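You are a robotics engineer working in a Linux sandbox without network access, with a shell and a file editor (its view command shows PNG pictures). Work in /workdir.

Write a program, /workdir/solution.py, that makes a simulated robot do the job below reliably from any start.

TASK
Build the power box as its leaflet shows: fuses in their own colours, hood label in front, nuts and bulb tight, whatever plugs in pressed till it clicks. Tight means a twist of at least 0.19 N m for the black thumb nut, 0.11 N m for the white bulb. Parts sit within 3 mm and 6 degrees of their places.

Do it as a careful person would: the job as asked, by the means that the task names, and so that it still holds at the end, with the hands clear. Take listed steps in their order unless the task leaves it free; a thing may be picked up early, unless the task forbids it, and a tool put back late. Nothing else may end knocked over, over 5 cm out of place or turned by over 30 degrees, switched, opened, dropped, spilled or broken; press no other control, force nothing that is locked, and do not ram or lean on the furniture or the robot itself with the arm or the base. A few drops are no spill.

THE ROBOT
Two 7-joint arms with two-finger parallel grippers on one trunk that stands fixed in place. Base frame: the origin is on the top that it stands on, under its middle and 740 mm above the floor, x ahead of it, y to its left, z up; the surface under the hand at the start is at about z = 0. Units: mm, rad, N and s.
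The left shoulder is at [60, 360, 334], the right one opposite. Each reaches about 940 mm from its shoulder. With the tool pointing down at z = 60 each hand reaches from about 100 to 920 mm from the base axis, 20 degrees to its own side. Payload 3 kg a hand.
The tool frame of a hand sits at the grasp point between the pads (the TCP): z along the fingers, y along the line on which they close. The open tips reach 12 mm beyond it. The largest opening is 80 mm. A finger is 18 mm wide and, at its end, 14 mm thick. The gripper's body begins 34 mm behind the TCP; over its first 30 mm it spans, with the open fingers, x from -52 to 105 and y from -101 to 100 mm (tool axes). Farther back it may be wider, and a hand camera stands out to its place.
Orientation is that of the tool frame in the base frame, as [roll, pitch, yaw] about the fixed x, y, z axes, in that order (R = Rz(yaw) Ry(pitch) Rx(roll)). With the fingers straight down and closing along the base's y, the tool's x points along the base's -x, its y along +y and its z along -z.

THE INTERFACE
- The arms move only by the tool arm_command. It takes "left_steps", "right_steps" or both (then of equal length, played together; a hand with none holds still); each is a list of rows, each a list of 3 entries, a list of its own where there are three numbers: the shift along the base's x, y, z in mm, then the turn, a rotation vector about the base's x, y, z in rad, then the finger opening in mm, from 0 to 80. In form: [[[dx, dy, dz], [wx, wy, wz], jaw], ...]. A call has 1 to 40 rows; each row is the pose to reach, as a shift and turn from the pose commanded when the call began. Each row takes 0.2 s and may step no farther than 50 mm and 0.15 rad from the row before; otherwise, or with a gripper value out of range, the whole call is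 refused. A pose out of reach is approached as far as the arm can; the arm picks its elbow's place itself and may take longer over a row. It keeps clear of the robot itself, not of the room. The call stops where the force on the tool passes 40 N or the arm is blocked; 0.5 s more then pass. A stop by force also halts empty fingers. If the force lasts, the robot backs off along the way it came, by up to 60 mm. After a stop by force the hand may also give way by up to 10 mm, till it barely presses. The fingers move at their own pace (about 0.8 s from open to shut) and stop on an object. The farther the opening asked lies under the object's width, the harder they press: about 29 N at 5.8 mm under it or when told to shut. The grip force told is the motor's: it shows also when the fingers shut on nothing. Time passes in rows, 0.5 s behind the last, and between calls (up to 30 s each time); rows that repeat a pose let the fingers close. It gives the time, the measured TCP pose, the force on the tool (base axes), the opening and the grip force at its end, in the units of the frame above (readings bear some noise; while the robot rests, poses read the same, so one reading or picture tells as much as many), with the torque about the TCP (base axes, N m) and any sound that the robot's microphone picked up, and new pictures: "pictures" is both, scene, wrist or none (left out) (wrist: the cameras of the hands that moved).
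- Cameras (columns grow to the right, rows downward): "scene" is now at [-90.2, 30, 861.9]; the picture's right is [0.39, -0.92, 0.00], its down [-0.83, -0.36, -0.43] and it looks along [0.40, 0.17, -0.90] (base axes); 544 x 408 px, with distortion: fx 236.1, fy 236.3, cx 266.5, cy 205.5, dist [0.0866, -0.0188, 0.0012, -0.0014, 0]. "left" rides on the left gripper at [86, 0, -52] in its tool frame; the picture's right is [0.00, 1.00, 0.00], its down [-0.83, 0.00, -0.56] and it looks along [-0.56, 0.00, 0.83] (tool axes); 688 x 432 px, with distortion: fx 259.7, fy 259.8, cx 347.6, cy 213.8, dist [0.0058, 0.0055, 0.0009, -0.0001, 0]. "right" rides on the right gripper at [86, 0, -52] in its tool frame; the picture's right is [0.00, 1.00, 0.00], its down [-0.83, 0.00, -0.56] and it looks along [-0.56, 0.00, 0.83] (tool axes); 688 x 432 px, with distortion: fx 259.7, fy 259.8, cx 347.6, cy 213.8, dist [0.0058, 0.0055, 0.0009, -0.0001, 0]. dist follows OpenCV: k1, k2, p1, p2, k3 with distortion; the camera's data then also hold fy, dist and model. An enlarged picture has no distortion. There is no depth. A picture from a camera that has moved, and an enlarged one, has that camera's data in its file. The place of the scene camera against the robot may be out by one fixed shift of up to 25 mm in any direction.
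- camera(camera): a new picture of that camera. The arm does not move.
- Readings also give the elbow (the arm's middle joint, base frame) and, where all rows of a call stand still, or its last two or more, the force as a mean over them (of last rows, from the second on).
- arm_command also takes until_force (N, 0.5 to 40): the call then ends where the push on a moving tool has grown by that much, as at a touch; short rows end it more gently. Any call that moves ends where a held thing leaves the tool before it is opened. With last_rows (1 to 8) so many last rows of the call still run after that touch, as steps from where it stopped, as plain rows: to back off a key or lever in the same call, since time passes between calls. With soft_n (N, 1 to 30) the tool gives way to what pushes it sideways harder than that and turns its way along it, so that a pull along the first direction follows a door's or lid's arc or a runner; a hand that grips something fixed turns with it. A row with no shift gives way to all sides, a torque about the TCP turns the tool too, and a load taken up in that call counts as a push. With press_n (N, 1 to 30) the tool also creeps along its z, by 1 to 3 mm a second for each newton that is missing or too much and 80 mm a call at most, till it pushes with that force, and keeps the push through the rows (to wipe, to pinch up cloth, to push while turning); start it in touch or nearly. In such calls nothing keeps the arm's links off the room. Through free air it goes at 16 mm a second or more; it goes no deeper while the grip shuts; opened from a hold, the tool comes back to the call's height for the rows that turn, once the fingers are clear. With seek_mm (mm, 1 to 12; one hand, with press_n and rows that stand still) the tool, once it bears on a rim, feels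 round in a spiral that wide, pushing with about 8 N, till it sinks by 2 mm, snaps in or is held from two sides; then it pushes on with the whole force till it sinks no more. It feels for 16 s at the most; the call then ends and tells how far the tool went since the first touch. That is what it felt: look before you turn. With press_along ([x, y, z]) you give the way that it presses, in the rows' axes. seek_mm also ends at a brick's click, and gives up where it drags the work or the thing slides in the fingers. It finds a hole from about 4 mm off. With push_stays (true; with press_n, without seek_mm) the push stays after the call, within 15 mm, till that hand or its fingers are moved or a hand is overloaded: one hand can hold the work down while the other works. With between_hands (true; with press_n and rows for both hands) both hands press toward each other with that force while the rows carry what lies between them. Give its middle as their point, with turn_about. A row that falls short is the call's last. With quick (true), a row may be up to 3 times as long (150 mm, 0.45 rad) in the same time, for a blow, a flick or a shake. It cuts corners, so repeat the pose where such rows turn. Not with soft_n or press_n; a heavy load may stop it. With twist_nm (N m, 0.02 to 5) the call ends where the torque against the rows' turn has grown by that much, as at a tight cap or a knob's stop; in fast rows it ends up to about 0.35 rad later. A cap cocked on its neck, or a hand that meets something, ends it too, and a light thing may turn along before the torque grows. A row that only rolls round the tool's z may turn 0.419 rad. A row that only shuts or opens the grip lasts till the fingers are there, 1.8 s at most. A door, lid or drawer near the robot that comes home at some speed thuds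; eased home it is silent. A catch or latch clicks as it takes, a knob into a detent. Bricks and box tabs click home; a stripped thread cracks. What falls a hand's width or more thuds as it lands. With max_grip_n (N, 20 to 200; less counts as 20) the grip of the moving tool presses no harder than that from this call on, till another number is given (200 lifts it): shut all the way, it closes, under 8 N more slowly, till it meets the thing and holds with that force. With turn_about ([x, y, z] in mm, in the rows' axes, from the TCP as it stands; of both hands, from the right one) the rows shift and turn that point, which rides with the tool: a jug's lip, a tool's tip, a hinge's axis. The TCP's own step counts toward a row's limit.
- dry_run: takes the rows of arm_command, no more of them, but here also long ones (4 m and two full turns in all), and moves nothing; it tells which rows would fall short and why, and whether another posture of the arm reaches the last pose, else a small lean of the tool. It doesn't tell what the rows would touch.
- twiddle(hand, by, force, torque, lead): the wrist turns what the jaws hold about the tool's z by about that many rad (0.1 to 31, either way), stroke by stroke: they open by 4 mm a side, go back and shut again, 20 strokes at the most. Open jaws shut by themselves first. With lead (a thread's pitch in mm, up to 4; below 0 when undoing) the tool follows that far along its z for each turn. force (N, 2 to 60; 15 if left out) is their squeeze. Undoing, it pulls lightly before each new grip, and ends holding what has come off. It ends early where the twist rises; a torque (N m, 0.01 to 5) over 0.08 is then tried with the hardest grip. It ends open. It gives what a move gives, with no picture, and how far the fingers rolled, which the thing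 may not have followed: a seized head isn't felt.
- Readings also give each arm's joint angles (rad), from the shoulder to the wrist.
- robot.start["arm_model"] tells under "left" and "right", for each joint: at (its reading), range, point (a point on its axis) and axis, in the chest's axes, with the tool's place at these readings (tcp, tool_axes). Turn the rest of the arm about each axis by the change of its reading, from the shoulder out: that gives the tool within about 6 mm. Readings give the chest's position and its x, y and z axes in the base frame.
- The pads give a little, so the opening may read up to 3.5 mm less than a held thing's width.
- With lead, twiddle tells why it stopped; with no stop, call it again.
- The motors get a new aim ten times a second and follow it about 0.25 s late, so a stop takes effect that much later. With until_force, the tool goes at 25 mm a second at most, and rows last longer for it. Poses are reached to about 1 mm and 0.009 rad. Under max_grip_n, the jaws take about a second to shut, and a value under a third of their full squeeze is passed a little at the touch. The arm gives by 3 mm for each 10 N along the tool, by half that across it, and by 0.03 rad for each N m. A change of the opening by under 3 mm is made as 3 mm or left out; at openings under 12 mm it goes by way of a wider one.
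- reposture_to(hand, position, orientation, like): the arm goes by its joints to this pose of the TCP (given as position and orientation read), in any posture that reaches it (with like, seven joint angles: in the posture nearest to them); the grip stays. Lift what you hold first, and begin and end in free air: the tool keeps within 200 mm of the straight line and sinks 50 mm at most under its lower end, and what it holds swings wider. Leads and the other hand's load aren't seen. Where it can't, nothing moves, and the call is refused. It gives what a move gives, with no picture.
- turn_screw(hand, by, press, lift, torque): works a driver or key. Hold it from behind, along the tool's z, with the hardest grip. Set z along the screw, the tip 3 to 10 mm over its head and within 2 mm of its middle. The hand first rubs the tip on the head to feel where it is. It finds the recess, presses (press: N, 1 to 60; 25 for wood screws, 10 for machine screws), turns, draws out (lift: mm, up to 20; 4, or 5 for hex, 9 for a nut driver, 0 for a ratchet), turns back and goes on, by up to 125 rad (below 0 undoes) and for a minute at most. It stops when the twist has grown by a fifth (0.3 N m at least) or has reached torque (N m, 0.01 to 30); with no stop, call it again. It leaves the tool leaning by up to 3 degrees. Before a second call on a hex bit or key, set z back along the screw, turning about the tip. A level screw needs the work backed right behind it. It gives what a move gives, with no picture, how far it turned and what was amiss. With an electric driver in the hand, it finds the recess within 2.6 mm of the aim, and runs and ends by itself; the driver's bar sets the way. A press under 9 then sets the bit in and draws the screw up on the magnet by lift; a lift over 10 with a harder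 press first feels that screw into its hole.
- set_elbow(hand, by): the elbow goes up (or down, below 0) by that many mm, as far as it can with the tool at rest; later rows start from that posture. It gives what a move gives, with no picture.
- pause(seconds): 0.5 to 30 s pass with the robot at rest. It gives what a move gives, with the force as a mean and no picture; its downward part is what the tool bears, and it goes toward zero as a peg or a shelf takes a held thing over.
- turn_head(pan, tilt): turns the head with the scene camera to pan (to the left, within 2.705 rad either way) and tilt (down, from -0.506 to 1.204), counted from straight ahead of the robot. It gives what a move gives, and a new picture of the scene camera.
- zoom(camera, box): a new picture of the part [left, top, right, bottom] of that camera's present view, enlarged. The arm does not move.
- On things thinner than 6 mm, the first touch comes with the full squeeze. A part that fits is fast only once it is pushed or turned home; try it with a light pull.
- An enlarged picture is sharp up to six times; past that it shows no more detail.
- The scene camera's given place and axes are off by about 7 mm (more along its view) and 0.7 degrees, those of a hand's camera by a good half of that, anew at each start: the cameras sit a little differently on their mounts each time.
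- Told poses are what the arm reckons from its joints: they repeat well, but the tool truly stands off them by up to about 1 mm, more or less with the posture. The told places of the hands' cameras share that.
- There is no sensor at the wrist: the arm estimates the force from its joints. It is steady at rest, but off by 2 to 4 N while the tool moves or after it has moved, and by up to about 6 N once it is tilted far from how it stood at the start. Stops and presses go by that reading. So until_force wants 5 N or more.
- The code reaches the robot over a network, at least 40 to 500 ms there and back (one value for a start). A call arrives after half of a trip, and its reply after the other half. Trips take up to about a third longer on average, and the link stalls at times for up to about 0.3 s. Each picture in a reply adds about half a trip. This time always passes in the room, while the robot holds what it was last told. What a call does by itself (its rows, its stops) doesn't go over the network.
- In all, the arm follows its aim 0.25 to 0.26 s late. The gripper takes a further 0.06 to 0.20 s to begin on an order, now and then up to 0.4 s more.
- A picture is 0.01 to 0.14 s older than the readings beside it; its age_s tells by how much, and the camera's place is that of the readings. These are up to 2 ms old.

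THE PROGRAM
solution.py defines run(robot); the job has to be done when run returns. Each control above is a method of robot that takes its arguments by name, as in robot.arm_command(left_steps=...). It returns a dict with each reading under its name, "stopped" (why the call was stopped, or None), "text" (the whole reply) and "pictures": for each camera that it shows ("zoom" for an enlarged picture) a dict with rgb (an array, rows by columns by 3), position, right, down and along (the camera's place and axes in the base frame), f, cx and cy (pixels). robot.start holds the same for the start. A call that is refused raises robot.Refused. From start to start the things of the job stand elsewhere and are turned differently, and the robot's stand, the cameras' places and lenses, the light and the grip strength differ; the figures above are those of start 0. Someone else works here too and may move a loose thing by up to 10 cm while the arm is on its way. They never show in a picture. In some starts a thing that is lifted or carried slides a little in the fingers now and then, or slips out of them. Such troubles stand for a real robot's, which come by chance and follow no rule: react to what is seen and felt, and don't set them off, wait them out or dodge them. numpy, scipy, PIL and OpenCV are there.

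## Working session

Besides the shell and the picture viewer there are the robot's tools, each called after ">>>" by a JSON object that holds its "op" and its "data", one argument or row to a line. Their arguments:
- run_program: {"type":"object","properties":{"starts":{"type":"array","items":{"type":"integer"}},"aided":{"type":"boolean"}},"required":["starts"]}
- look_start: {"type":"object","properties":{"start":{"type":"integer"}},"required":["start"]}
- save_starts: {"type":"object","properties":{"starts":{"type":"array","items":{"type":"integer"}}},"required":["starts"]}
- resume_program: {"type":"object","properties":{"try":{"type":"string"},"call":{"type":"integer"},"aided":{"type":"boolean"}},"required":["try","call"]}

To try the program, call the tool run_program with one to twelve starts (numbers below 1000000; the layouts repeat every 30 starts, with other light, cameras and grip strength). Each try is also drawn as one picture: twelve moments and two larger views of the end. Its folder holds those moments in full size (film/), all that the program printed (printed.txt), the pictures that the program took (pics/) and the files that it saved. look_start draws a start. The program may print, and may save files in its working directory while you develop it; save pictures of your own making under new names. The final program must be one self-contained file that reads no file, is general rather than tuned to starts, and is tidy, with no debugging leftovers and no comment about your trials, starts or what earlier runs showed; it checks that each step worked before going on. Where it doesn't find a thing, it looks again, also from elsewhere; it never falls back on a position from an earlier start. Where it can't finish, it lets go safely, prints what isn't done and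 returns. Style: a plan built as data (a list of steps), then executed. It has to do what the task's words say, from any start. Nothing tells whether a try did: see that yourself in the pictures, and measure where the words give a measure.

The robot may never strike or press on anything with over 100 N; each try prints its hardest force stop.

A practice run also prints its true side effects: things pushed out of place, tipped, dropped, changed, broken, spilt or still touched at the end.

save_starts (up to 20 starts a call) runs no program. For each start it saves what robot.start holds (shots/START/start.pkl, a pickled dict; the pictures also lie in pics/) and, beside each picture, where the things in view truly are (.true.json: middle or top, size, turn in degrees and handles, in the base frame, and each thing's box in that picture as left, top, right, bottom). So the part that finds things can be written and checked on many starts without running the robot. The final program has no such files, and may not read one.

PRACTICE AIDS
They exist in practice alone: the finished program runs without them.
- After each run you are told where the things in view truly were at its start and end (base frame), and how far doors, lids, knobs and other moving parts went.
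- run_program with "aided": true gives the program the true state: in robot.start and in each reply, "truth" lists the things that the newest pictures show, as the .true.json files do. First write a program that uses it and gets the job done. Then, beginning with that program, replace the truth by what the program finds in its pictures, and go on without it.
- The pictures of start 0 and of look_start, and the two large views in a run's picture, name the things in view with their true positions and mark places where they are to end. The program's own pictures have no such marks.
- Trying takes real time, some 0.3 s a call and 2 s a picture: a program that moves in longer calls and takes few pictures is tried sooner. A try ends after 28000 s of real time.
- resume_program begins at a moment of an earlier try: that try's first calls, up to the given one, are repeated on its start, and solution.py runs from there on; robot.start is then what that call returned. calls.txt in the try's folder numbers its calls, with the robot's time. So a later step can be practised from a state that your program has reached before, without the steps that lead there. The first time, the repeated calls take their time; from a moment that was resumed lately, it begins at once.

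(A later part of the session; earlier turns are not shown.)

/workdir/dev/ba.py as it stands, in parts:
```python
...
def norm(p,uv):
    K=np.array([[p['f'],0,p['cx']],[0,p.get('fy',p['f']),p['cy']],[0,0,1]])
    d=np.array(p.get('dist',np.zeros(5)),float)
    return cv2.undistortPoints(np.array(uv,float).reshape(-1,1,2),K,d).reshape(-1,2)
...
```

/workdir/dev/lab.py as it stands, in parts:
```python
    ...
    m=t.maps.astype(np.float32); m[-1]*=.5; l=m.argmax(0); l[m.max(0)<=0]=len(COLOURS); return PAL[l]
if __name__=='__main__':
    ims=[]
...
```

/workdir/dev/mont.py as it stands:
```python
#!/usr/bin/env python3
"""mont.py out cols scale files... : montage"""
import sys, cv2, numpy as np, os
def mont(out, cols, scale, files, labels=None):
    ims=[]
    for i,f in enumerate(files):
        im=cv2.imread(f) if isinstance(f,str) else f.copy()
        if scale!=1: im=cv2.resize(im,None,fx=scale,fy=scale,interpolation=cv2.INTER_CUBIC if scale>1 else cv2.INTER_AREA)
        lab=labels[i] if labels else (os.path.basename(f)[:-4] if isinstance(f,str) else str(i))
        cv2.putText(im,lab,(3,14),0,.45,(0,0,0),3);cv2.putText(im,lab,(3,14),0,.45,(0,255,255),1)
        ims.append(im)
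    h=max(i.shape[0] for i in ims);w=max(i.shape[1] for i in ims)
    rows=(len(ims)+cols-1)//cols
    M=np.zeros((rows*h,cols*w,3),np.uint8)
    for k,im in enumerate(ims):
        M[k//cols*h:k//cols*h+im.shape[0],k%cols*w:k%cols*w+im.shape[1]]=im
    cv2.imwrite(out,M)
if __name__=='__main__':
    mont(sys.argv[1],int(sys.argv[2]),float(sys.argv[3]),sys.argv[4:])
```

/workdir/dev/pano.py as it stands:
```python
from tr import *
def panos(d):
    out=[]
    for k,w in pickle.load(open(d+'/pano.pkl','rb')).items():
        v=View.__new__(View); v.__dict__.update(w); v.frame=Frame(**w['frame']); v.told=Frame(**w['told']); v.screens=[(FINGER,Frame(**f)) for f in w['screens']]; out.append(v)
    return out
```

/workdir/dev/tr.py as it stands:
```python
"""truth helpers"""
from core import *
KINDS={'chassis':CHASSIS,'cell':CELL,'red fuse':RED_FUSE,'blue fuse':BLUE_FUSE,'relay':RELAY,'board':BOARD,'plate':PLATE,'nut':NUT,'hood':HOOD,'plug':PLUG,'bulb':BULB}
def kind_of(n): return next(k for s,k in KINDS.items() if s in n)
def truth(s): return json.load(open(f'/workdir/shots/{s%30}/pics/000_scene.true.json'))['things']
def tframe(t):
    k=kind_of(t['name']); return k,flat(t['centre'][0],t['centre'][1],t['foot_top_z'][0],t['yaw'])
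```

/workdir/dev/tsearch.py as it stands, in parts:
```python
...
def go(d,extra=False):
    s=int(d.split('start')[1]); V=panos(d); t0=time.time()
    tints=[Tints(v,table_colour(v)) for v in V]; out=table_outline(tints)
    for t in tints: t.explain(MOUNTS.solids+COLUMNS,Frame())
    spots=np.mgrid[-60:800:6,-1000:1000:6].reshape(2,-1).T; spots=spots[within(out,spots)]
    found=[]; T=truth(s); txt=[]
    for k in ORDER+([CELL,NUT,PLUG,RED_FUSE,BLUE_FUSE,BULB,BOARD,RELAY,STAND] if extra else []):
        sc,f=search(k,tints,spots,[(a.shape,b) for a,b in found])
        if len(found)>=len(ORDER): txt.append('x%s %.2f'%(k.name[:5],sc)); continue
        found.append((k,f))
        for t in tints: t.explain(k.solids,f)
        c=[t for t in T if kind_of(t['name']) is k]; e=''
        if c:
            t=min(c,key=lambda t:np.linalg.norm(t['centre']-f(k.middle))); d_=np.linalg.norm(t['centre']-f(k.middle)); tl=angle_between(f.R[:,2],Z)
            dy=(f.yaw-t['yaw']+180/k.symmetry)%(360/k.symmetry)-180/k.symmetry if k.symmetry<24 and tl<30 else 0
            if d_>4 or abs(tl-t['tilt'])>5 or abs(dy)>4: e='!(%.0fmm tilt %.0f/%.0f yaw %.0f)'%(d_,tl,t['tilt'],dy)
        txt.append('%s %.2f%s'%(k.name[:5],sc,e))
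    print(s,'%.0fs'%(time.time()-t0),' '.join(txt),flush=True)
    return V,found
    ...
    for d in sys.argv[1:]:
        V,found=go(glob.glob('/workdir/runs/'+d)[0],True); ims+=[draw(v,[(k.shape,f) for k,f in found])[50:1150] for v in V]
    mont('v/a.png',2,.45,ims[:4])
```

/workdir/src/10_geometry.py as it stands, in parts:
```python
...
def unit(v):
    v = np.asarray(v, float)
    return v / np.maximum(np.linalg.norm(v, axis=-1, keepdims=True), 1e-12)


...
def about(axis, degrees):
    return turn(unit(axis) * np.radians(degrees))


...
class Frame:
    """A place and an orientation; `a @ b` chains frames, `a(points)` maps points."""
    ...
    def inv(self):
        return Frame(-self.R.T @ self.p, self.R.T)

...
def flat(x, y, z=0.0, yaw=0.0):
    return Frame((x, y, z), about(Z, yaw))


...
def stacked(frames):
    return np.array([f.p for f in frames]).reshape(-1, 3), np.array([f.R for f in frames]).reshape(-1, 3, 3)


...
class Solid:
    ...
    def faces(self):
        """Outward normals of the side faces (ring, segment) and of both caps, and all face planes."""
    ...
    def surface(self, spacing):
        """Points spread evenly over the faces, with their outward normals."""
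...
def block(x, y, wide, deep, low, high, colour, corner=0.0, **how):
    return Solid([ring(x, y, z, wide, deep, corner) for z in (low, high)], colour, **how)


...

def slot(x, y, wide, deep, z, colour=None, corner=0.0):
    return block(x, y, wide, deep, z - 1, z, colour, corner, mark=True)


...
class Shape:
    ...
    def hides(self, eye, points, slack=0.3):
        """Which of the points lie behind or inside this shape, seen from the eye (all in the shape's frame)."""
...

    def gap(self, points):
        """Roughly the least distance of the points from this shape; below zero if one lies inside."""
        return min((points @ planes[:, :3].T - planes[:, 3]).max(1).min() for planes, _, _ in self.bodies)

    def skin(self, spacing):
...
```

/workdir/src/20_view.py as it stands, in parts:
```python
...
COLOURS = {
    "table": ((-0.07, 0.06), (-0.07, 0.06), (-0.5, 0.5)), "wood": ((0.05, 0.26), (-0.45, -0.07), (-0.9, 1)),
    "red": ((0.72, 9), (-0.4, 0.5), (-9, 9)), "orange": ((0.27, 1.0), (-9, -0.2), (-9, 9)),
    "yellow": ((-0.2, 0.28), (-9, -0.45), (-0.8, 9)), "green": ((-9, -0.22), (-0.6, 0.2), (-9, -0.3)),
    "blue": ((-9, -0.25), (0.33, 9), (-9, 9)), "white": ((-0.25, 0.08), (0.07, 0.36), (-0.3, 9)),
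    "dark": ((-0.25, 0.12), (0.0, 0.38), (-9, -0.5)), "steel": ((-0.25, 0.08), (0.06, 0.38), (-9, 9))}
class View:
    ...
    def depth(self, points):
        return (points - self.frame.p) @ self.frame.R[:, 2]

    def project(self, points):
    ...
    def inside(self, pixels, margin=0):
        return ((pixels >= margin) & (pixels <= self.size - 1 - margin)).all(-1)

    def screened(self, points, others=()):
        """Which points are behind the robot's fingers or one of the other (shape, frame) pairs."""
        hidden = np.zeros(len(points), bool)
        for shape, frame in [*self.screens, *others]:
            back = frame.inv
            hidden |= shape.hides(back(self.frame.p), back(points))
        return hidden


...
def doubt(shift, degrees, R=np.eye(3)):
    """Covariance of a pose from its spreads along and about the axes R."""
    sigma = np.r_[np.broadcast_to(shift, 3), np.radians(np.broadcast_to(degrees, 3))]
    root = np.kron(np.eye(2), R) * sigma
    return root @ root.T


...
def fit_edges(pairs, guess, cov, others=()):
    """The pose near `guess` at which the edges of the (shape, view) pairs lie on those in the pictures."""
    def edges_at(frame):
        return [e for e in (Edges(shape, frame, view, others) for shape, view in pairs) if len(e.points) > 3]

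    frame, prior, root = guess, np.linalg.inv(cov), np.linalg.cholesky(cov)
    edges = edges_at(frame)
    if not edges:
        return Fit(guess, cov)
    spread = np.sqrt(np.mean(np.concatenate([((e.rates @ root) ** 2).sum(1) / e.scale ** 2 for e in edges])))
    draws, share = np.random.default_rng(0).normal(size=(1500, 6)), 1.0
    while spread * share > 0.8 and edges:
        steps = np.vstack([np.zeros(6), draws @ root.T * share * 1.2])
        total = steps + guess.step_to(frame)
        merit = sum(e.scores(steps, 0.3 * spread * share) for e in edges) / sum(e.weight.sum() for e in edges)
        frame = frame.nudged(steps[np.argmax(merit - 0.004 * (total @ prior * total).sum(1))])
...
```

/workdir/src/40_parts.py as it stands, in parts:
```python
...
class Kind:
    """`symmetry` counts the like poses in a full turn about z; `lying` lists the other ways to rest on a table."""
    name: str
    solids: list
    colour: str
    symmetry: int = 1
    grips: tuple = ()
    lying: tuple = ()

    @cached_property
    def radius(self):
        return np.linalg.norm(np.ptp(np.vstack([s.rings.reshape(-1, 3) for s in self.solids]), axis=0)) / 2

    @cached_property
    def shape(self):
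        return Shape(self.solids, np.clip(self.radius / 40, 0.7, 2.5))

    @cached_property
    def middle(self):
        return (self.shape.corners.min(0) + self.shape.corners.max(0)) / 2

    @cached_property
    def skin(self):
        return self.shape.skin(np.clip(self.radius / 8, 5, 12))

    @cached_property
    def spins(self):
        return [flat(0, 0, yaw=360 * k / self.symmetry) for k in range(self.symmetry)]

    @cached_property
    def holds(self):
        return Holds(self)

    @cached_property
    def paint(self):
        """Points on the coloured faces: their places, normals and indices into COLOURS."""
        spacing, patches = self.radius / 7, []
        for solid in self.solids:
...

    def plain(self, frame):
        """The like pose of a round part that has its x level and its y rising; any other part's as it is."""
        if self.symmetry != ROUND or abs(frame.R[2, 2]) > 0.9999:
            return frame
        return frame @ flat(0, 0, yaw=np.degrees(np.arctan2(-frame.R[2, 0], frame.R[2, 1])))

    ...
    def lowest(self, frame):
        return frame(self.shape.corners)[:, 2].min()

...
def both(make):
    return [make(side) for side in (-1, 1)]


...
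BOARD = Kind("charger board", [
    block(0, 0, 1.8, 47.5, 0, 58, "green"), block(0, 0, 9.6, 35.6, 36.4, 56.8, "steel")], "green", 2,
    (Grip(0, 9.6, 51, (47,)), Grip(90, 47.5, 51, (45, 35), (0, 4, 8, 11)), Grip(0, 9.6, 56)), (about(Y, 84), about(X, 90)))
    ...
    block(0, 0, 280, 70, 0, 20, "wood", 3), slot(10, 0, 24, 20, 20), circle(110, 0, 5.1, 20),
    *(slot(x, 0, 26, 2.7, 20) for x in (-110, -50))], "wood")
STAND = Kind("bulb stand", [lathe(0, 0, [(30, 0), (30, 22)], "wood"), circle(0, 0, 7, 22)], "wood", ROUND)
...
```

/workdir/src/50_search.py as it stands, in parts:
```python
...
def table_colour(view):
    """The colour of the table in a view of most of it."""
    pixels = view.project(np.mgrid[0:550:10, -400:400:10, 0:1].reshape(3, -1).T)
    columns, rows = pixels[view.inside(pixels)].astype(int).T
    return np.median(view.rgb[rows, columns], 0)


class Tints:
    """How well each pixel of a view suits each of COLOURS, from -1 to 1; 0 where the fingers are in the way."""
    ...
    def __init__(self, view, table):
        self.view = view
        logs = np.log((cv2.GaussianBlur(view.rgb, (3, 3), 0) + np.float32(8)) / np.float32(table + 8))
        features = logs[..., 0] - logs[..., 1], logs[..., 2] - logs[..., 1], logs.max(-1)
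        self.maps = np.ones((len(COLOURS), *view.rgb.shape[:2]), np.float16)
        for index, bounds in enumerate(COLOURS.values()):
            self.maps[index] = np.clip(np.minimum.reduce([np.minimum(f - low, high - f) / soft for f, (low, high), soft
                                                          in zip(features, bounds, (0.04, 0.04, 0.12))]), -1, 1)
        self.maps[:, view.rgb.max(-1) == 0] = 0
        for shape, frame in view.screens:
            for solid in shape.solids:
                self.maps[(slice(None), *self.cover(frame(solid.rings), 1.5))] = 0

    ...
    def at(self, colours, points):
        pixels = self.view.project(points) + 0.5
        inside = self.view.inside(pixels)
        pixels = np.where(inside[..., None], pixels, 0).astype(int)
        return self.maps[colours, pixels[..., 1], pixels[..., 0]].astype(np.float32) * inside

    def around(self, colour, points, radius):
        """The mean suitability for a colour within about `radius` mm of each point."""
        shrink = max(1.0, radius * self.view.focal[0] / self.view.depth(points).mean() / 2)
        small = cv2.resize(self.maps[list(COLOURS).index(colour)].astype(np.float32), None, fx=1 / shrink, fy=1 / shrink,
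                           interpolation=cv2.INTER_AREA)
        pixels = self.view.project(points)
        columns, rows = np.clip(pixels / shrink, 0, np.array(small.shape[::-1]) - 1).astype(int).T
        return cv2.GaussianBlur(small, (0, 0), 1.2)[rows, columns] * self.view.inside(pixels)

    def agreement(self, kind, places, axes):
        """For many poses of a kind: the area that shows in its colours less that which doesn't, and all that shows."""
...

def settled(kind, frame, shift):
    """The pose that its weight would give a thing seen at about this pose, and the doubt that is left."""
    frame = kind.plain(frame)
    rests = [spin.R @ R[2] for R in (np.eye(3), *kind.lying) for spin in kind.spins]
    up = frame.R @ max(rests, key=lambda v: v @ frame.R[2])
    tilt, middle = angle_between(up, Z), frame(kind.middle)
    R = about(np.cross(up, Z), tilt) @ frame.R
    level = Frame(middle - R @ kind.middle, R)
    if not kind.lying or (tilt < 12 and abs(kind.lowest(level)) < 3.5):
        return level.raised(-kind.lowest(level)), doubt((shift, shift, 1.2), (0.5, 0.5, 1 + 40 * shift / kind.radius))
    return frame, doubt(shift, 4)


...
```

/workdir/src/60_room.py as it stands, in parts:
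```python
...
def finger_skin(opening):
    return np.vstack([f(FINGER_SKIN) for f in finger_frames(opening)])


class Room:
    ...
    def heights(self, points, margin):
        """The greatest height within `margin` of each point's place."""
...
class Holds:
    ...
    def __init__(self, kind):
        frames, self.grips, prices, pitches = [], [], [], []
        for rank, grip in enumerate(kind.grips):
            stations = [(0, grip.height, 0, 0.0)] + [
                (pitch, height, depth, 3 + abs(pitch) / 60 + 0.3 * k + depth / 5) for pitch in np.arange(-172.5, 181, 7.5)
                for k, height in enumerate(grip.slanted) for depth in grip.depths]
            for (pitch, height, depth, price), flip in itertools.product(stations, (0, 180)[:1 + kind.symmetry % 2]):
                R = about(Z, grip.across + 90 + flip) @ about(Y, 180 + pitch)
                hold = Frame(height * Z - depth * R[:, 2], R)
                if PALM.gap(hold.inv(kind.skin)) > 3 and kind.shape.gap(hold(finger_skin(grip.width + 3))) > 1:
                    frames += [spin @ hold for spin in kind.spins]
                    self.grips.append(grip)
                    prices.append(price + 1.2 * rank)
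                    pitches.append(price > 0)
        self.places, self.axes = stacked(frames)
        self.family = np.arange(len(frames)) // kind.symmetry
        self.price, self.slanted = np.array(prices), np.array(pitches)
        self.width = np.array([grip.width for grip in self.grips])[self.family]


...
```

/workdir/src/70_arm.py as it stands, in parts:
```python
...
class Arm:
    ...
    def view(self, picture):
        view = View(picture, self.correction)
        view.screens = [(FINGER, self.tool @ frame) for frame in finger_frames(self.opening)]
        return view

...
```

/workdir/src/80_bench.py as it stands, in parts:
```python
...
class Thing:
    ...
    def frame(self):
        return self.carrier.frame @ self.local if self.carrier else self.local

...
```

```bash
cd /workdir
python - <<'E'
s=open('src/20_view.py').read()
s=s.replace('''    def screened(self, points''','''    def cut(self, points, border):
        """The part of this view that holds the points, with so many mm around them."""
        pixels, pad = self.project(points), 12 + border * self.focal[0] / max(self.depth(points).min(), 50)
        low = np.clip(pixels.min(0) - pad, 0, self.size - 8).astype(int)
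        high = np.clip(pixels.max(0) + pad, low + 8, self.size).astype(int)
        part = object.__new__(View)
        vars(part).update(frame=self.frame, focal=self.focal, dist=self.dist, screens=self.screens, size=high - low,
                          centre=self.centre - low, rgb=self.rgb[low[1]:high[1], low[0]:high[0]])
        return part

    def screened(self, points''')
s=s.replace('''    frame, prior, root = guess, np.linalg.inv(cov), np.linalg.cholesky(cov)
''','''    frame, prior, root = guess, np.linalg.inv(cov), np.linalg.cholesky(cov)
    pairs = [(shape, view.cut(guess(shape.corners), 10 + 3 * np.sqrt(cov.max()))) for shape, view in pairs]
''')
open('src/20_view.py','w').write(s)
E
cd dev && cat > t.py <<'E'
from pano import *
# colour statistics on truth-placed parts
import collections
acc=collections.defaultdict(list); crops=[]
for d in sorted(glob.glob('/workdir/runs/029*'))[:11:2]+sorted(glob.glob('/workdir/runs/01[01]*')):
    s=int(d.split('start')[1]); V=panos(d); row=[]
    for name in ('cell','red fuse','blue fuse','relay','board','nut','plug'):
        t=next(t for t in truth(s) if name in t['name']); c=np.array(t['centre'])
        v=min(V,key=lambda v:np.linalg.norm(v.frame.p-c)); u=v.project(c).astype(int)
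        row.append(cv2.getRectSubPix(v.rgb,(84,84),tuple(map(float,u)))[...,::-1])
    crops.append(np.vstack(row))
cv2.imwrite('v/a.png',cv2.resize(np.hstack(crops),None,fx=1.25,fy=1.25,interpolation=cv2.INTER_CUBIC))
E
rm -f v/a.png; python t.py
```

```text
(no output)
```

View /workdir/dev/v/a.png

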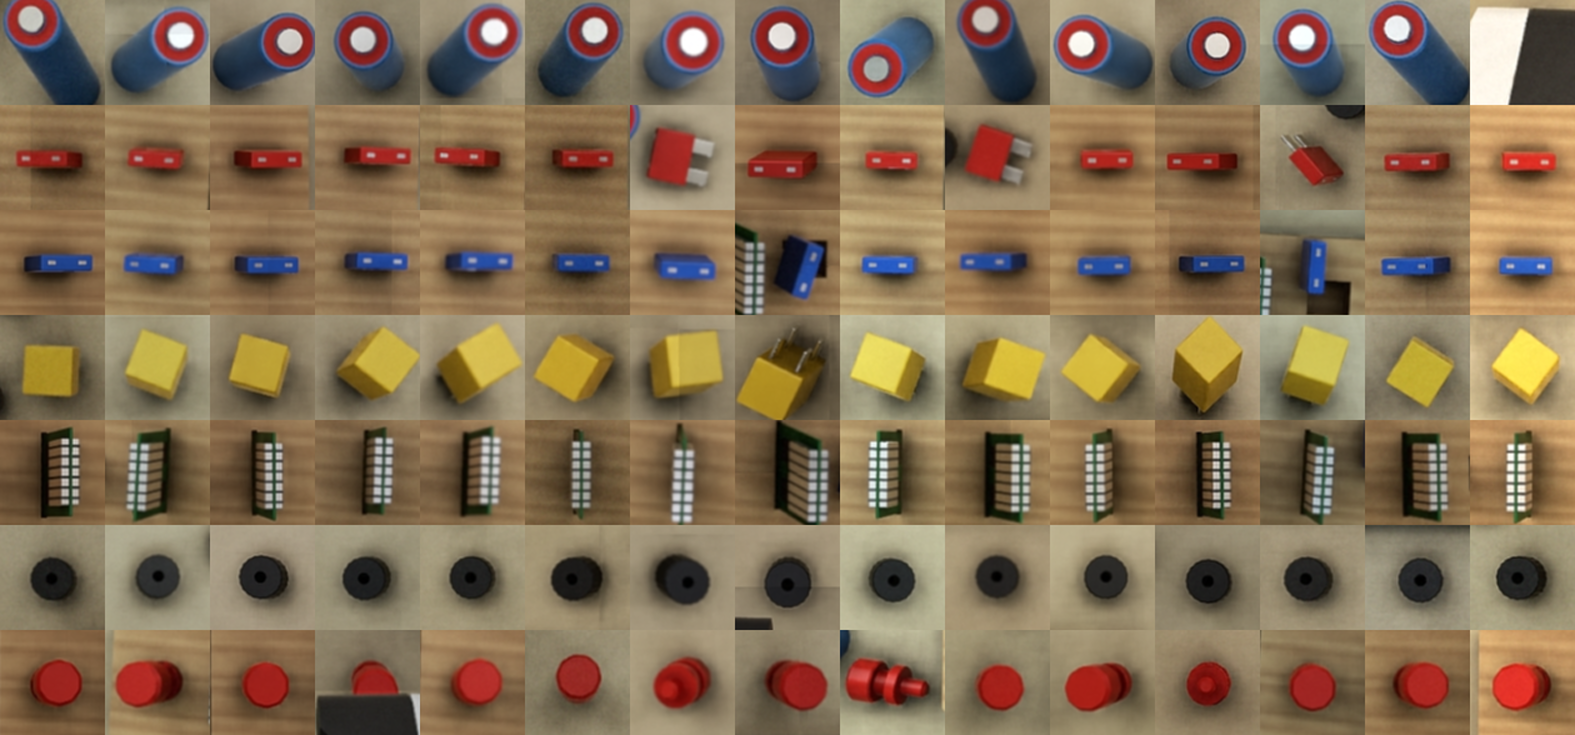

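```bash
cd /workdir/dev && cat > t.py <<'E'
from pano import *
PAL=np.array([(140,160,170),(60,110,170),(0,0,255),(0,128,255),(0,255,255),(0,200,0),(255,0,0),(255,255,255),(60,60,60),(255,0,255),(0,0,0)],np.uint8)
def label(t):
    m=t.maps[:9].astype(np.float32); l=m.argmax(0); l[m.max(0)<=0]=9; return PAL[l]
if __name__=='__main__':
  crops=[]
  for d in sorted(glob.glob('/workdir/runs/029*'))[:11:2]+sorted(glob.glob('/workdir/runs/01[01]*')):
    s=int(d.split('start')[1]); V=panos(d); row=[]; print(s,[table_colour(v) for v in V],end=' ')
    for name in ('cell','red fuse','blue fuse','relay','board','nut','plug'):
        t=next(t for t in truth(s) if name in t['name']); c=np.array(t['centre'])
        v=min(V,key=lambda v:np.linalg.norm(v.frame.p-c)); w=v.cut(c[None],30); w.screens=[]; u=w.project(c)
        row.append(cv2.getRectSubPix(label(Tints(w,table_colour(v))),(84,84),tuple(map(float,u.round()+.5))))
    crops.append(np.vstack(row))
  cv2.imwrite('v/a.png',np.hstack(crops))
E
rm -f v/a.png; python t.py
```

```text
60 [array([145., 134., 105.]), array([141., 125.,  98.])] 65 [array([181., 161., 132.]), array([163., 151., 125.])] 68 [array([169., 155., 130.]), array([153., 139., 114.])] 70 [array([146., 139., 114.]), array([145.5, 135. , 111. ])] 72 [array([147., 137., 109.]), array([158., 145., 119.])] 75 [array([153., 138., 110.]), array([141., 130., 104.])] 21 [array([157., 144., 116.]), array([161., 147., 121.])] 34 [array([149., 136., 109.]), array([145., 134., 108.])] 31 [array([165., 143., 110.]), array([183., 176., 145.])] 32 [array([157., 138., 108.]), array([160., 150., 119.])] 44 [array([163., 143., 116.]), array([173., 152., 120.])] 48 [array([137., 126., 100.]), array([148., 132., 104.])] 53 [array([164., 149., 120.]), array([157., 156., 133.])]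 59 [array([160., 153., 128.]), array([162., 149., 119.])] 7 [array([154., 138., 109.]), array([211., 180., 137.])] 
```

View /workdir/dev/v/a.png

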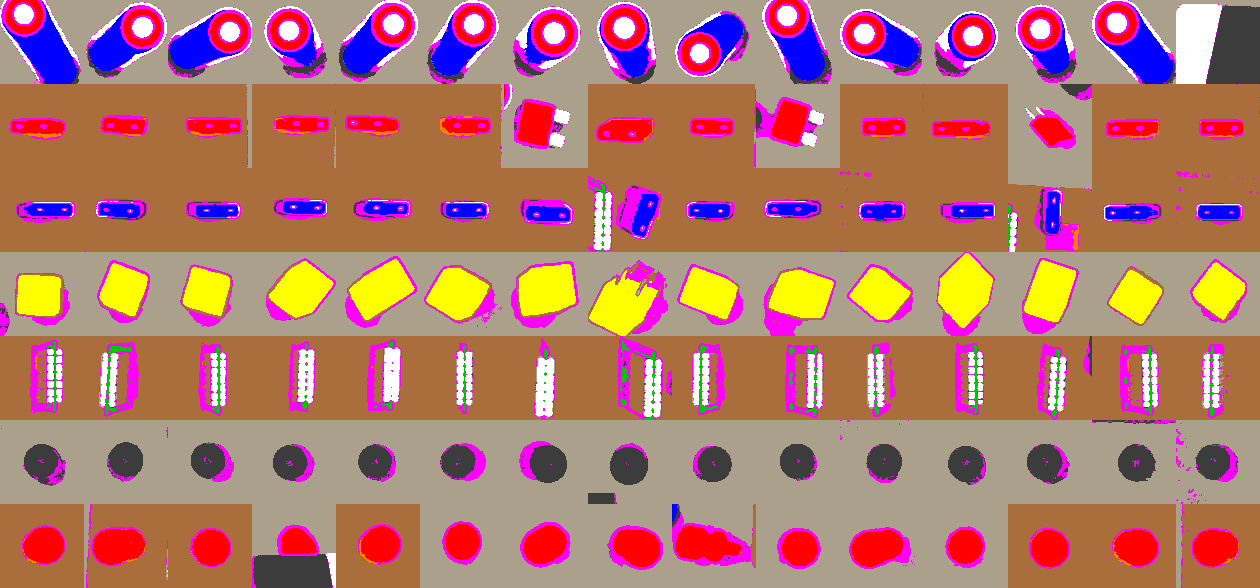

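```bash
cd /workdir/dev && ls ../runs/020_start6/*.png | head -40 | tr '\n' ' '; cat > t.py <<'E'
from pano import *
import collections
acc=collections.defaultdict(list)
def feats(v,P,tab):
    u=v.project(P); ok=v.inside(u,2)&~v.screened(P); u=u[ok].round().astype(int)
    L=np.log((cv2.GaussianBlur(v.rgb,(3,3),0)[u[:,1],u[:,0]]+8.)/(tab+8)); return np.c_[L[:,0]-L[:,1],L[:,2]-L[:,1],L.max(1)]
for d in sorted(glob.glob('/workdir/runs/029*')):
    s=int(d.split('start')[1]); V=panos(d)
    for v in V:
        tab=table_colour(v)
        for t in truth(s):
            k,f=tframe(t)
            if k not in(BOARD,CELL,BLUE_FUSE) or (t['tilt']>4): continue
            fit=fit_edges([(k.shape,w) for w in V],f,doubt(1.5,(3,3,1) if k is BOARD else .5)); f=fit.frame
            p,n,c=k.paint; P=f(p); ok=((unit(v.frame.p-P)*(n@f.R.T)).sum(1)>.25)&~k.shape.hides(f.inv(v.frame.p),p+.4*n)
            if k is BOARD: ok&=(p[:,2]>17)&(abs(p[:,1])<22)
            for ci in set(c):
                for top in (0,1): acc[k.name,list(COLOURS)[ci],top].append(feats(v,P[ok&(c==ci)&((n[:,2]>.7)==top)],tab))
for k,a in acc.items():
    a=np.vstack(a)
    if len(a): print(k,len(a),*[np.percentile(a[:,i],(5,25,50,75,95)) for i in range(3)])
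E
time python t.py
```

```text
../runs/020_start6/film.png ../runs/020_start6/s039_hover.png ../runs/020_start6/s041_near.png ../runs/020_start6/s044_held.png ../runs/020_start6/s049_over.png ../runs/020_start6/s050_host.png ../runs/020_start6/s052_seat.png ../runs/020_start6/s062_seated.png ../runs/020_start6/s067_hover.png ../runs/020_start6/s069_near.png ../runs/020_start6/s072_held.png ../runs/020_start6/s076_over.png ../runs/020_start6/s077_host.png ../runs/020_start6/s079_seat.png ../runs/020_start6/s089_seated.png ../runs/020_start6/s094_hover.png ../runs/020_start6/s096_near.png ../runs/020_start6/s099_held.png ../runs/020_start6/s103_over.png ../runs/020_start6/s104_host.png ../runs/020_start6/s106_seat.png ../runs/020_start6/s116_seated.png ../runs/020_start6/s121_hover.png ../runs/020_start6/s123_near.png ../runs/020_start6/s126_held.png ../runs/020_start6/s130_over.png ../runs/020_start6/s131_host.png ../runs/020_start6/s133_seat.png ../runs/020_start6/s143_seated.png ('cell', 'steel', 0) 60 [-0.07 -0.04  0.02  0.09  0.56] [0.2  0.21 0.24 0.26 0.31] [-0.56 -0.19  0.05  0.28  0.53]
('cell', 'steel', 1) 500 [-0.1  -0.08 -0.07 -0.06 -0.03] [0.05 0.15 0.17 0.19 0.2 ] [-0.24  0.22  0.52  0.62  0.74]
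('cell', 'red', 1) 1494 [0.28 0.88 1.13 1.21 1.3 ] [0.04 0.08 0.12 0.23 0.41] [-0.28 -0.13 -0.06  0.01  0.13]
('cell', 'blue', 0) 7193 [-0.71 -0.62 -0.52 -0.38 -0.18] [0.26 0.44 0.51 0.56 0.6 ] [-0.85 -0.55 -0.41 -0.29 -0.11]
('cell', 'blue', 1) 2393 [-0.44  0.1   0.95  1.18  1.29] [0.04 0.1  0.21 0.44 0.56] [-0.28 -0.1  -0.03  0.05  0.2 ]
('blue fuse', 'steel', 0) 28 [0.07 0.11 0.12 0.13 0.35] [-0.18 -0.15 -0.13 -0.09  0.22] [-1.12 -0.42 -0.29 -0.23 -0.08]
('blue fuse', 'steel', 1) 43 [-0.44 -0.2  -0.17 -0.15 -0.11] [0.33 0.37 0.43 0.49 0.67] [0.16 0.23 0.32 0.39 0.43]
('blue fuse', 'blue', 0) 412 [-0.6  -0.42 -0.22 -0.04  0.12] [0.06 0.5  0.7  0.84 0.92] [-1.02 -0.77 -0.61 -0.5  -0.19]
('blue fuse', 'blue', 1) 540 [-0.8  -0.7  -0.55 -0.27 -0.02] [0.32 0.64 0.83 0.89 0.93] [-0.18  0.13  0.24  0.3   0.36]
('charger board', 'steel', 0) 364 [0.02 0.1  0.12 0.14 0.19] [-0.22 -0.15 -0.11 -0.08  0.04] [-0.87 -0.6  -0.33 -0.25 -0.16]
('charger board', 'steel', 1) 189 [-0.24 -0.09 -0.07 -0.06  0.01] [-0.05  0.13  0.16  0.17  0.19] [-0.51 -0.17  0.08  0.33  0.45]
('charger board', 'green', 0) 430 [-0.77 -0.58 -0.16  0.07  0.17] [-0.69 -0.56 -0.34 -0.11  0.11] [-2.36 -1.92 -1.6  -1.18 -0.27]
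('charger board', 'green', 1) 63 [-0.57 -0.43 -0.34 -0.26 -0.18] [-0.42 -0.28 -0.06  0.01  0.08] [-0.73 -0.66 -0.54 -0.42 -0.18]
real	0m15.231s
user	0m15.312s
sys	0m1.704s
```

```bash
cd /workdir; rm -f dev/v/a.png; python dev/mont.py dev/v/a.png 3 0.75 runs/020_start6/s{121_hover,123_near,126_held}.png
```

```text
(no output)
```

View /workdir/dev/v/a.png

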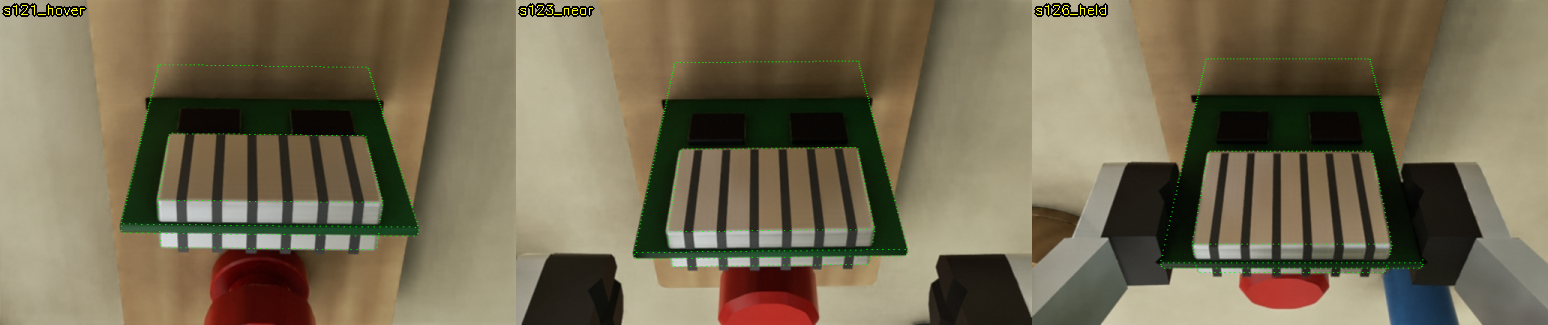

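```bash
cd /workdir/dev && cat > t.py <<'E'
from pano import *
ims=[]
for s in (63,60,72):
    V=panos(f'/workdir/runs/029_start{s}'); t=next(t for t in truth(s) if 'board' in t['name'])
    for v in V:
        u=v.project(np.array(t['centre'])); c=cv2.getRectSubPix(v.rgb,(80,80),tuple(map(float,u)))[...,::-1]
        ims.append(cv2.resize((255*(c/255.)**.4).astype(np.uint8),None,fx=3,fy=3,interpolation=cv2.INTER_CUBIC))
cv2.imwrite('v/a.png',np.hstack(ims))
E
rm -f v/a.png; python t.py
```

```text
(no output)
```

View /workdir/dev/v/a.png

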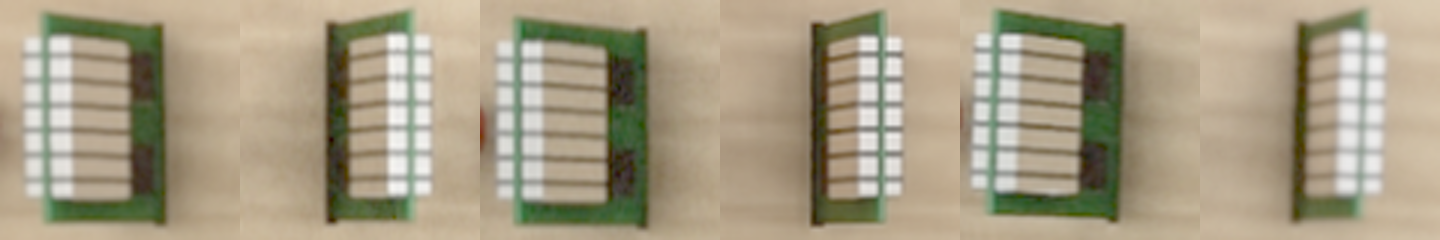

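```bash
cd /workdir && python - <<'E'
s=open('src/20_view.py').read()
s=s.replace('"green": ((-9, -0.22), (-0.6, 0.2), (-9, -0.3))','"green": ((-9, -0.16), (-0.8, 0.12), (-9, -0.2))').replace('"blue": ((-9, -0.25), (0.33, 9), (-9, 9))','"blue": ((-9, -0.14), (0.3, 9), (-9, 9))')
open('src/20_view.py','w').write(s)
s=open('src/40_parts.py').read()
a=s.index('    @cached_property\n    def paint'); b=s.index('    def plain(')
s=s[:a]+'''    @cached_property
    def paint(self):
        """Points on the bare coloured faces: their places, normals and indices into COLOURS."""
        patches = []
        for index, solid in enumerate(self.solids):
            if solid.colour in COLOURS:
                points, normals = solid.surface(self.radius / 7)
                bare = self.shape.gaps(points + 0.4 * normals) > 0
                for mark in (s for s in self.solids[index + 1:] if s.mark):
                    planes = mark.faces()[2]
                    bare &= ((points - 0.5 * normals) @ planes[:, :3].T > planes[:, 3]).any(1)
                patches.append(np.c_[points, normals, np.full(len(points), list(COLOURS).index(solid.colour))][bare])
        patches = np.vstack(patches)
        return patches[:, :3], patches[:, 3:6], patches[:, 6].astype(int)

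    @cached_property
    def heart(self):
        """The middle of the faces in its main colour."""
        return self.paint[0][self.paint[2] == list(COLOURS).index(self.colour)].mean(0)

'''+s[b:]
s=s.replace('''block(0, 0, 9.6, 35.6, 36.4, 56.8, "steel")], "green", 2,''','''block(0, 0, 9.6, 35.6, 36.4, 56.8, "mirror"),
    *both(lambda s: slot(3 * s, 0, 3.6, 35.6, 56.8, "white", edges=False))], "white", 2,''')
s=s.replace('''*(slot(x, 0, 26, 2.7, 20) for x in (-110, -50))], "wood")''','''*(slot(x, 0, 26, 2.7, 20) for x in (-110, -50)), slot(60, 0, 2.7, 49.5, 20)], "wood")''')
open('src/40_parts.py','w').write(s)
s=open('src/10_geometry.py').read()
s=s.replace('''def slot(x, y, wide, deep, z, colour=None, corner=0.0):
    return block(x, y, wide, deep, z - 1, z, colour, corner, mark=True)''','''def slot(x, y, wide, deep, z, colour=None, corner=0.0, **how):
    return block(x, y, wide, deep, z - 1, z, colour, corner, mark=True, **how)''')
s=s.replace('''    def gap(self, points):
        """Roughly the least distance of the points from this shape; below zero if one lies inside."""
        return min((points @ planes[:, :3].T - planes[:, 3]).max(1).min() for planes, _, _ in self.bodies)
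''','''    def gaps(self, points):
        """Roughly the distances of the points from this shape; below zero for those inside."""
        return np.min([(points @ planes[:, :3].T - planes[:, 3]).max(1) for planes, _, _ in self.bodies], 0)
''')
open('src/10_geometry.py','w').write(s)
s=open('src/60_room.py').read()
s=s.replace('PALM.gap(hold.inv(kind.skin)) > 3 and kind.shape.gap(hold(finger_skin(grip.width + 3))) > 1','PALM.gaps(hold.inv(kind.skin)).min() > 3 and kind.shape.gaps(hold(finger_skin(grip.width + 3))).min() > 1')
open('src/60_room.py','w').write(s)
s=open('src/50_search.py').read()
a=s.index('def settled(')
s=s[:a]+'''def peaks(kind, tints, spots, heights, count):
    """The points over the spots, at these heights, around which a kind's main colour shows most."""
    grid = np.vstack([np.c_[spots, np.full(len(spots), z)] for z in heights])
    heat = sum(t.around(kind.colour, grid, kind.radius / 3) for t in tints)
    for _ in range(count):
        best = grid[heat.argmax()]
        heat[np.linalg.norm((grid - best) * (1, 1, 0.5), axis=1) < 0.7 * kind.radius] = -np.inf
        yield best


def colour_poses(kind, tints, hearts, turns, levels):
    """The poses that cover a kind's colours best, sought from each of the places with each of the turns.

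    With `levels` it only turns about the vertical, and its lowest point stays between those two heights."""
    def best_of(hearts, axes):
        places = hearts - axes @ kind.heart
        low = (axes[..., 2, :] @ kind.skin.T).min(-1) + places[..., 2]
        lift = (np.clip(low, *(levels or (0, np.inf))) - low)[..., None] * Z
        scores = sum(t.agreement(kind, (places + lift).reshape(-1, 3), axes.reshape(-1, 3, 3))[0] for t in tints)
        best = np.arange(len(low)), scores.reshape(low.shape).argmax(1)
        return (hearts + lift)[best], axes[best], scores.reshape(low.shape)[best]

    hearts, axes = np.broadcast_arrays(np.array(hearts)[:, None, :, None], np.array(turns))
    hearts, axes, scores = best_of(hearts[..., 0], axes)
    rng, free = np.random.default_rng(0), (0, 0, 1) if levels else (1, 1, 1)
    for size, keep in zip((1, 1, 0.7, 0.5, 0.35, 0.25, 0.15, 0.08), (12, 6, 4, 3, 2, 2, 2, 2)):
        top = np.argsort(-scores)[:keep]
        steps = rng.normal(size=(len(top), 60, 6)) * size * rng.random((len(top), 60, 1)) * (np.arange(60) > 0)[:, None]
        spins = Rotation.from_rotvec(steps[..., 3:].reshape(-1, 3) * free * 0.35).as_matrix().reshape(len(top), 60, 3, 3)
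        hearts, axes, scores = best_of(hearts[top, None] + steps[..., :3] * kind.radius / 4, spins @ axes[top, None])
    return [Frame(hearts[i] - axes[i] @ kind.heart, axes[i]) for i in np.argsort(-scores)]


def guesses(kind, tints, spots):
    """Poses worth a closer look, each with its doubt and a bonus for being a usual way to rest."""
    shift, everywhere = 1.5 + kind.radius / 60, []
    for R in (np.eye(3), *kind.lying):
        upright, height = R[2, 2] == 1, (R @ kind.heart)[2] - kind.lowest(Frame(R=R))
        perch = 8 * bool(upright and kind.lying)
        turns = [about(Z, yaw) @ R for yaw in np.arange(0, 360, 12)]
        everywhere += turns
        cov = doubt((shift, shift, 0.7 + perch / 5), (0.5 + perch / 6, 0.5 + perch / 6, 1 + 60 * shift / kind.radius))
        poses = colour_poses(kind, tints, list(peaks(kind, tints, spots, [height + perch / 2], 5)), turns, (0, perch))
        for pose in poses[:1] if kind.lying else [poses[0], poses[0] @ flat(0, 0, yaw=180), poses[1]]:
            yield kind.plain(pose), cov, 0.05 * upright
    if kind.lying:
        hearts = list(peaks(kind, tints, spots, np.arange(10, 125, 14), 4))
        yield kind.plain(colour_poses(kind, tints, hearts, everywhere, None)[0]), doubt(shift, 5), -0.06


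def likeness(kind, fit, tints):
    """How much a fitted pose looks like the thing, by edges and by colours (1 at best), and the area it accounts for."""
    (area,), (shown,) = sum(np.array(t.agreement(kind, *stacked([fit.frame]))) for t in tints)
    return 0.5 * fit.support + 0.5 * area / max(shown, 0.15 * len(kind.paint[0])), area


def search(kind, tints, spots, others):
    """The likeliest pose of a kind near the spots, and its likeness."""
    pairs, found = [(kind.shape, t.view) for t in tints], []
    for pose, cov, bonus in guesses(kind, tints, spots):
        fit = fit_edges(pairs, pose, cov, others)
        found.append((fit.frame, bonus, *likeness(kind, fit, tints)))
    most = max(1.0, *(area for *_, area in found))
    frame, _, score, _ = max(found, key=lambda f: f[1] + f[2] + 0.3 * f[3] / most)
    return frame, score
'''
s=s.replace('''        small = cv2.resize(self.maps[list(COLOURS).index(colour)].astype(np.float32), None, fx=1 / shrink, fy=1 / shrink,
                           interpolation=cv2.INTER_AREA)''','''        small = cv2.resize(np.maximum(self.maps[list(COLOURS).index(colour)], 0), None, fx=1 / shrink, fy=1 / shrink,
                           interpolation=cv2.INTER_AREA)''').replace('np.float16','np.float32').replace('.astype(np.float32) * inside',' * inside').replace('shrink = max(1.0, radius * self.view.focal[0] / self.view.depth(points).mean() / 2)','shrink = max(1, round(radius * self.view.focal[0] / self.view.depth(points).mean() / 2))')
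open('src/50_search.py','w').write(s)
s=open('dev/tsearch.py').read()
s=s.replace('sc,f=search(','f,sc=search(').replace("V,found=go(glob.glob('/workdir/runs/'+d)[0],True);","V,found=go(glob.glob('/workdir/runs/0[0-2]*_start'+d+'/pano.pkl')[-1][:-9],True);").replace("mont('v/a.png',2,.45,ims[:4])","if len(sys.argv)<4: mont('v/a.png',2,.45,ims[:4])")
s=s.replace("found.append((k,f))","found.append((k,f)); os.makedirs('lay',exist_ok=True); pickle.dump((out,[(k.name,f.p,f.R) for k,f in found]),open(f'lay/{s%30}.pkl','wb'))")
open('dev/tsearch.py','w').write(s)
E
cd dev; export OMP_NUM_THREADS=1 OPENBLAS_NUM_THREADS=1; (python tsearch.py 21 34 31 32 > o1.txt 2>&1 & python tsearch.py 53 48 7 63 > o2.txt 2>&1; wait); cat o1.txt o2.txt
```

```text
21 25s leafl 0.33 hood 0.68 chass 0.53 conta 0.72 rack 0.74 bulb  0.77 cell 0.58 cell 0.74!(4mm tilt 179/0 yaw 0) cell 0.59 cell 0.58 cell 0.55 cell 0.56 bulb 0.64 relay 0.61 charg -0.03!(177mm tilt 90/3 yaw 0) plug 0.59 red f 0.67 blue  0.51 thumb 0.68 thumb 0.62 xcell -0.11 xthumb 0.57 xplug 0.36 xred f 0.23 xblue  -0.02 xbulb 0.27 xcharg -0.06 xrelay -0.45 xbulb  0.05
34 29s leafl 0.47 hood 0.72 chass 0.46 conta 0.69 rack 0.58 bulb  0.60 cell 0.54 cell 0.46 cell 0.47 cell 0.47 cell 0.56 cell 0.37 bulb 0.62 relay 0.48 charg 0.33 plug 0.62 red f 0.41!(6mm tilt 1/0 yaw -0) blue  0.45 thumb 0.58 thumb 0.58 xcell 0.04 xthumb 0.58 xplug 0.37 xred f 0.24 xblue  0.06 xbulb 0.38 xcharg -0.01 xrelay -0.15 xbulb  -0.10
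31 27s leafl 0.40 hood 0.67 chass 0.46 conta 0.65 rack 0.58 bulb  0.56 cell 0.54 cell 0.62!(8mm tilt 1/0 yaw 0) cell 0.66!(5mm tilt 1/0 yaw 0) cell 0.60 cell 0.63!(96mm tilt 0/0 yaw 0) cell 0.67 bulb 0.55!(535mm tilt 2/0 yaw 0) relay 0.68 charg 0.00!(496mm tilt 17/3 yaw -82) plug 0.56!(12mm tilt 180/86 yaw 0) red f 0.46!(1mm tilt 1/0 yaw 5) blue  0.43!(1mm tilt 1/0 yaw -4) thumb 0.58 thumb 0.57!(3mm tilt 180/0 yaw 0) xcell -0.07 xthumb 0.66 xplug 0.03 xred f 0.14 xblue  -0.13 xbulb 0.48 xcharg 0.04 xrelay 0.32 xbulb  0.02
32 32s leafl 0.31 hood 0.73 chass 0.46 conta 0.66 rack 0.63 bulb  0.49 cell 0.50 cell 0.45 cell 0.46 cell 0.47 cell 0.44 cell 0.39 bulb 0.51 relay 0.56!(1mm tilt 3/0 yaw -89) charg -0.02!(113mm tilt 5/3 yaw 88) plug 0.53 red f 0.53 blue  0.49 thumb 0.55!(4mm tilt 180/0 yaw 0) thumb 0.48!(5mm tilt 3/0 yaw 0) xcell -0.12 xthumb 0.57 xplug 0.33 xred f 0.20 xblue  -0.00 xbulb 0.40 xcharg -0.06 xrelay -0.02 xbulb  -0.07
53 25s leafl 0.37 hood 0.67 chass 0.44 conta 0.71 rack 0.63 bulb  0.68 cell 0.52 cell 0.52 cell 0.55 cell 0.56 cell 0.55 cell 0.55 bulb 0.54 relay 0.59!(0mm tilt 2/0 yaw 89) charg 0.06!(366mm tilt 90/3 yaw 0) plug 0.57 red f 0.44 blue  0.48 thumb 0.61 thumb 0.63 xcell -0.08 xthumb 0.59 xplug 0.24 xred f 0.15 xblue  0.33 xbulb 0.54 xcharg 0.00 xrelay 0.23 xbulb  0.04
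48 31s leafl 0.58 hood 0.75 chass 0.55 conta 0.72 rack 0.65 bulb  0.74 cell 0.67 cell 0.63 cell 0.61 cell 0.64 cell 0.62 cell 0.53 bulb 0.60 relay 0.59!(3mm tilt 2/0 yaw -89) charg 0.42 plug 0.73 red f 0.62 blue  0.60 thumb 0.74 thumb 0.68 xcell 0.35 xthumb 0.58 xplug 0.27 xred f 0.18 xblue  -0.06 xbulb -0.01 xcharg 0.09 xrelay -0.09 xbulb  0.03
7 29s leafl 0.44 hood 0.71 chass 0.43 conta 0.66 rack 0.47 bulb  0.29 cell 0.70!(1mm tilt 180/0 yaw 0) cell 0.53 cell 0.50 cell 0.65!(135mm tilt 0/0 yaw 0) cell 0.66!(4mm tilt 0/0 yaw 0) cell 0.60 bulb 0.56!(532mm tilt 68/0 yaw 0) relay 0.55 charg -0.05!(257mm tilt 90/3 yaw 0) plug 0.69!(7mm tilt 1/0 yaw 0) red f 0.39!(7mm tilt 3/0 yaw -4) blue  0.52!(11mm tilt 108/0 yaw 0) thumb 0.60 thumb 0.58!(6mm tilt 90/0 yaw 0) xcell 0.16 xthumb 0.58 xplug 0.02 xred f 0.21 xblue  0.28 xbulb 0.46 xcharg 0.02 xrelay 0.16 xbulb  -0.06
63 31s leafl 0.65 hood 0.75 chass 0.52 conta 0.75 rack 0.65 bulb  0.22 cell 0.59 cell 0.59 cell 0.56 cell 0.60 cell 0.60 cell 0.51 bulb 0.69 relay 0.63 charg 0.44 plug 0.71 red f 0.52 blue  0.55 thumb 0.73 thumb 0.74 xcell -0.01 xthumb 0.57 xplug 0.35 xred f 0.24 xblue  -0.02 xbulb 0.06 xcharg 0.10 xrelay 0.07 xbulb  -0.04
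```

```bash
cd /workdir/dev && cat > t.py <<'E'
from pano import *
for d in sorted(glob.glob('/workdir/runs/029*'))[:6]+sorted(glob.glob('/workdir/runs/01[01]*')):
    s=int(d.split('start')[1]); V=panos(d); o=[]
    for t in truth(s):
        k,f=tframe(t)
        if k in(CHASSIS,PLATE):
            for v in V:
                fit=fit_edges([(k.shape,v)],f,doubt((4,4,.3),(.2,.2,1))); o.append('%s %.2f'%((fit.frame.p-f.p)[:2].round(0),fit.support))
    print(s,*o)
E
python t.py
```

```text
60 [1. 1.] 0.67 [ 0. -1.] 0.75 [1. 0.] 0.58 [ 1. -1.] 0.70
63 [1. 1.] 0.68 [ 1. -1.] 0.67 [1. 0.] 0.51 [ 1. -1.] 0.65
65 [ 0. -1.] 0.77 [-1. -1.] 0.71 [ 1. -1.] 0.63 [-0. -0.] 0.58
66 [0. 0.] 0.72 [ 2. -3.] 0.67 [1. 1.] 0.62 [ 2. -4.] 0.69
68 [-1.  1.] 0.72 [ 0. -1.] 0.75 [-0.  0.] 0.57 [ 0. -1.] 0.72
69 [-0.  1.] 0.64 [ 0. -1.] 0.68 [0. 1.] 0.55 [1. 0.] 0.63
21 [ 0. -1.] 0.77 [-1. -2.] 0.60 [ 0. -2.] 0.58 [-1. -1.] 0.67
34 [1. 0.] 0.74 [-1.  2.] 0.65 [ 2. -0.] 0.75 [-1.  5.] 0.63
31 [-1.  1.] 0.73 [ 1. -1.] 0.72 [-0.  0.] 0.60 [ 1. -0.] 0.71
32 [-1.  0.] 0.61 [ 2. -0.] 0.62 [-1.  0.] 0.63 [2. 1.] 0.75
44 [ 1. -0.] 0.75 [-0.  1.] 0.65 [ 1. -0.] 0.52 [0. 2.] 0.65
48 [2. 0.] 0.71 [ 1. -2.] 0.75 [2. 1.] 0.55 [ 1. -1.] 0.69
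53 [ 0. -1.] 0.69 [ 2. -1.] 0.68 [-0. -2.] 0.63 [ 1. -1.] 0.75
59 [2. 2.] 0.72 [ 1. -2.] 0.66 [1. 2.] 0.60 [ 1. -1.] 0.64
7 [-1. -0.] 0.75 [1. 2.] 0.76 [-0. -0.] 0.67 [1. 2.] 0.66
```

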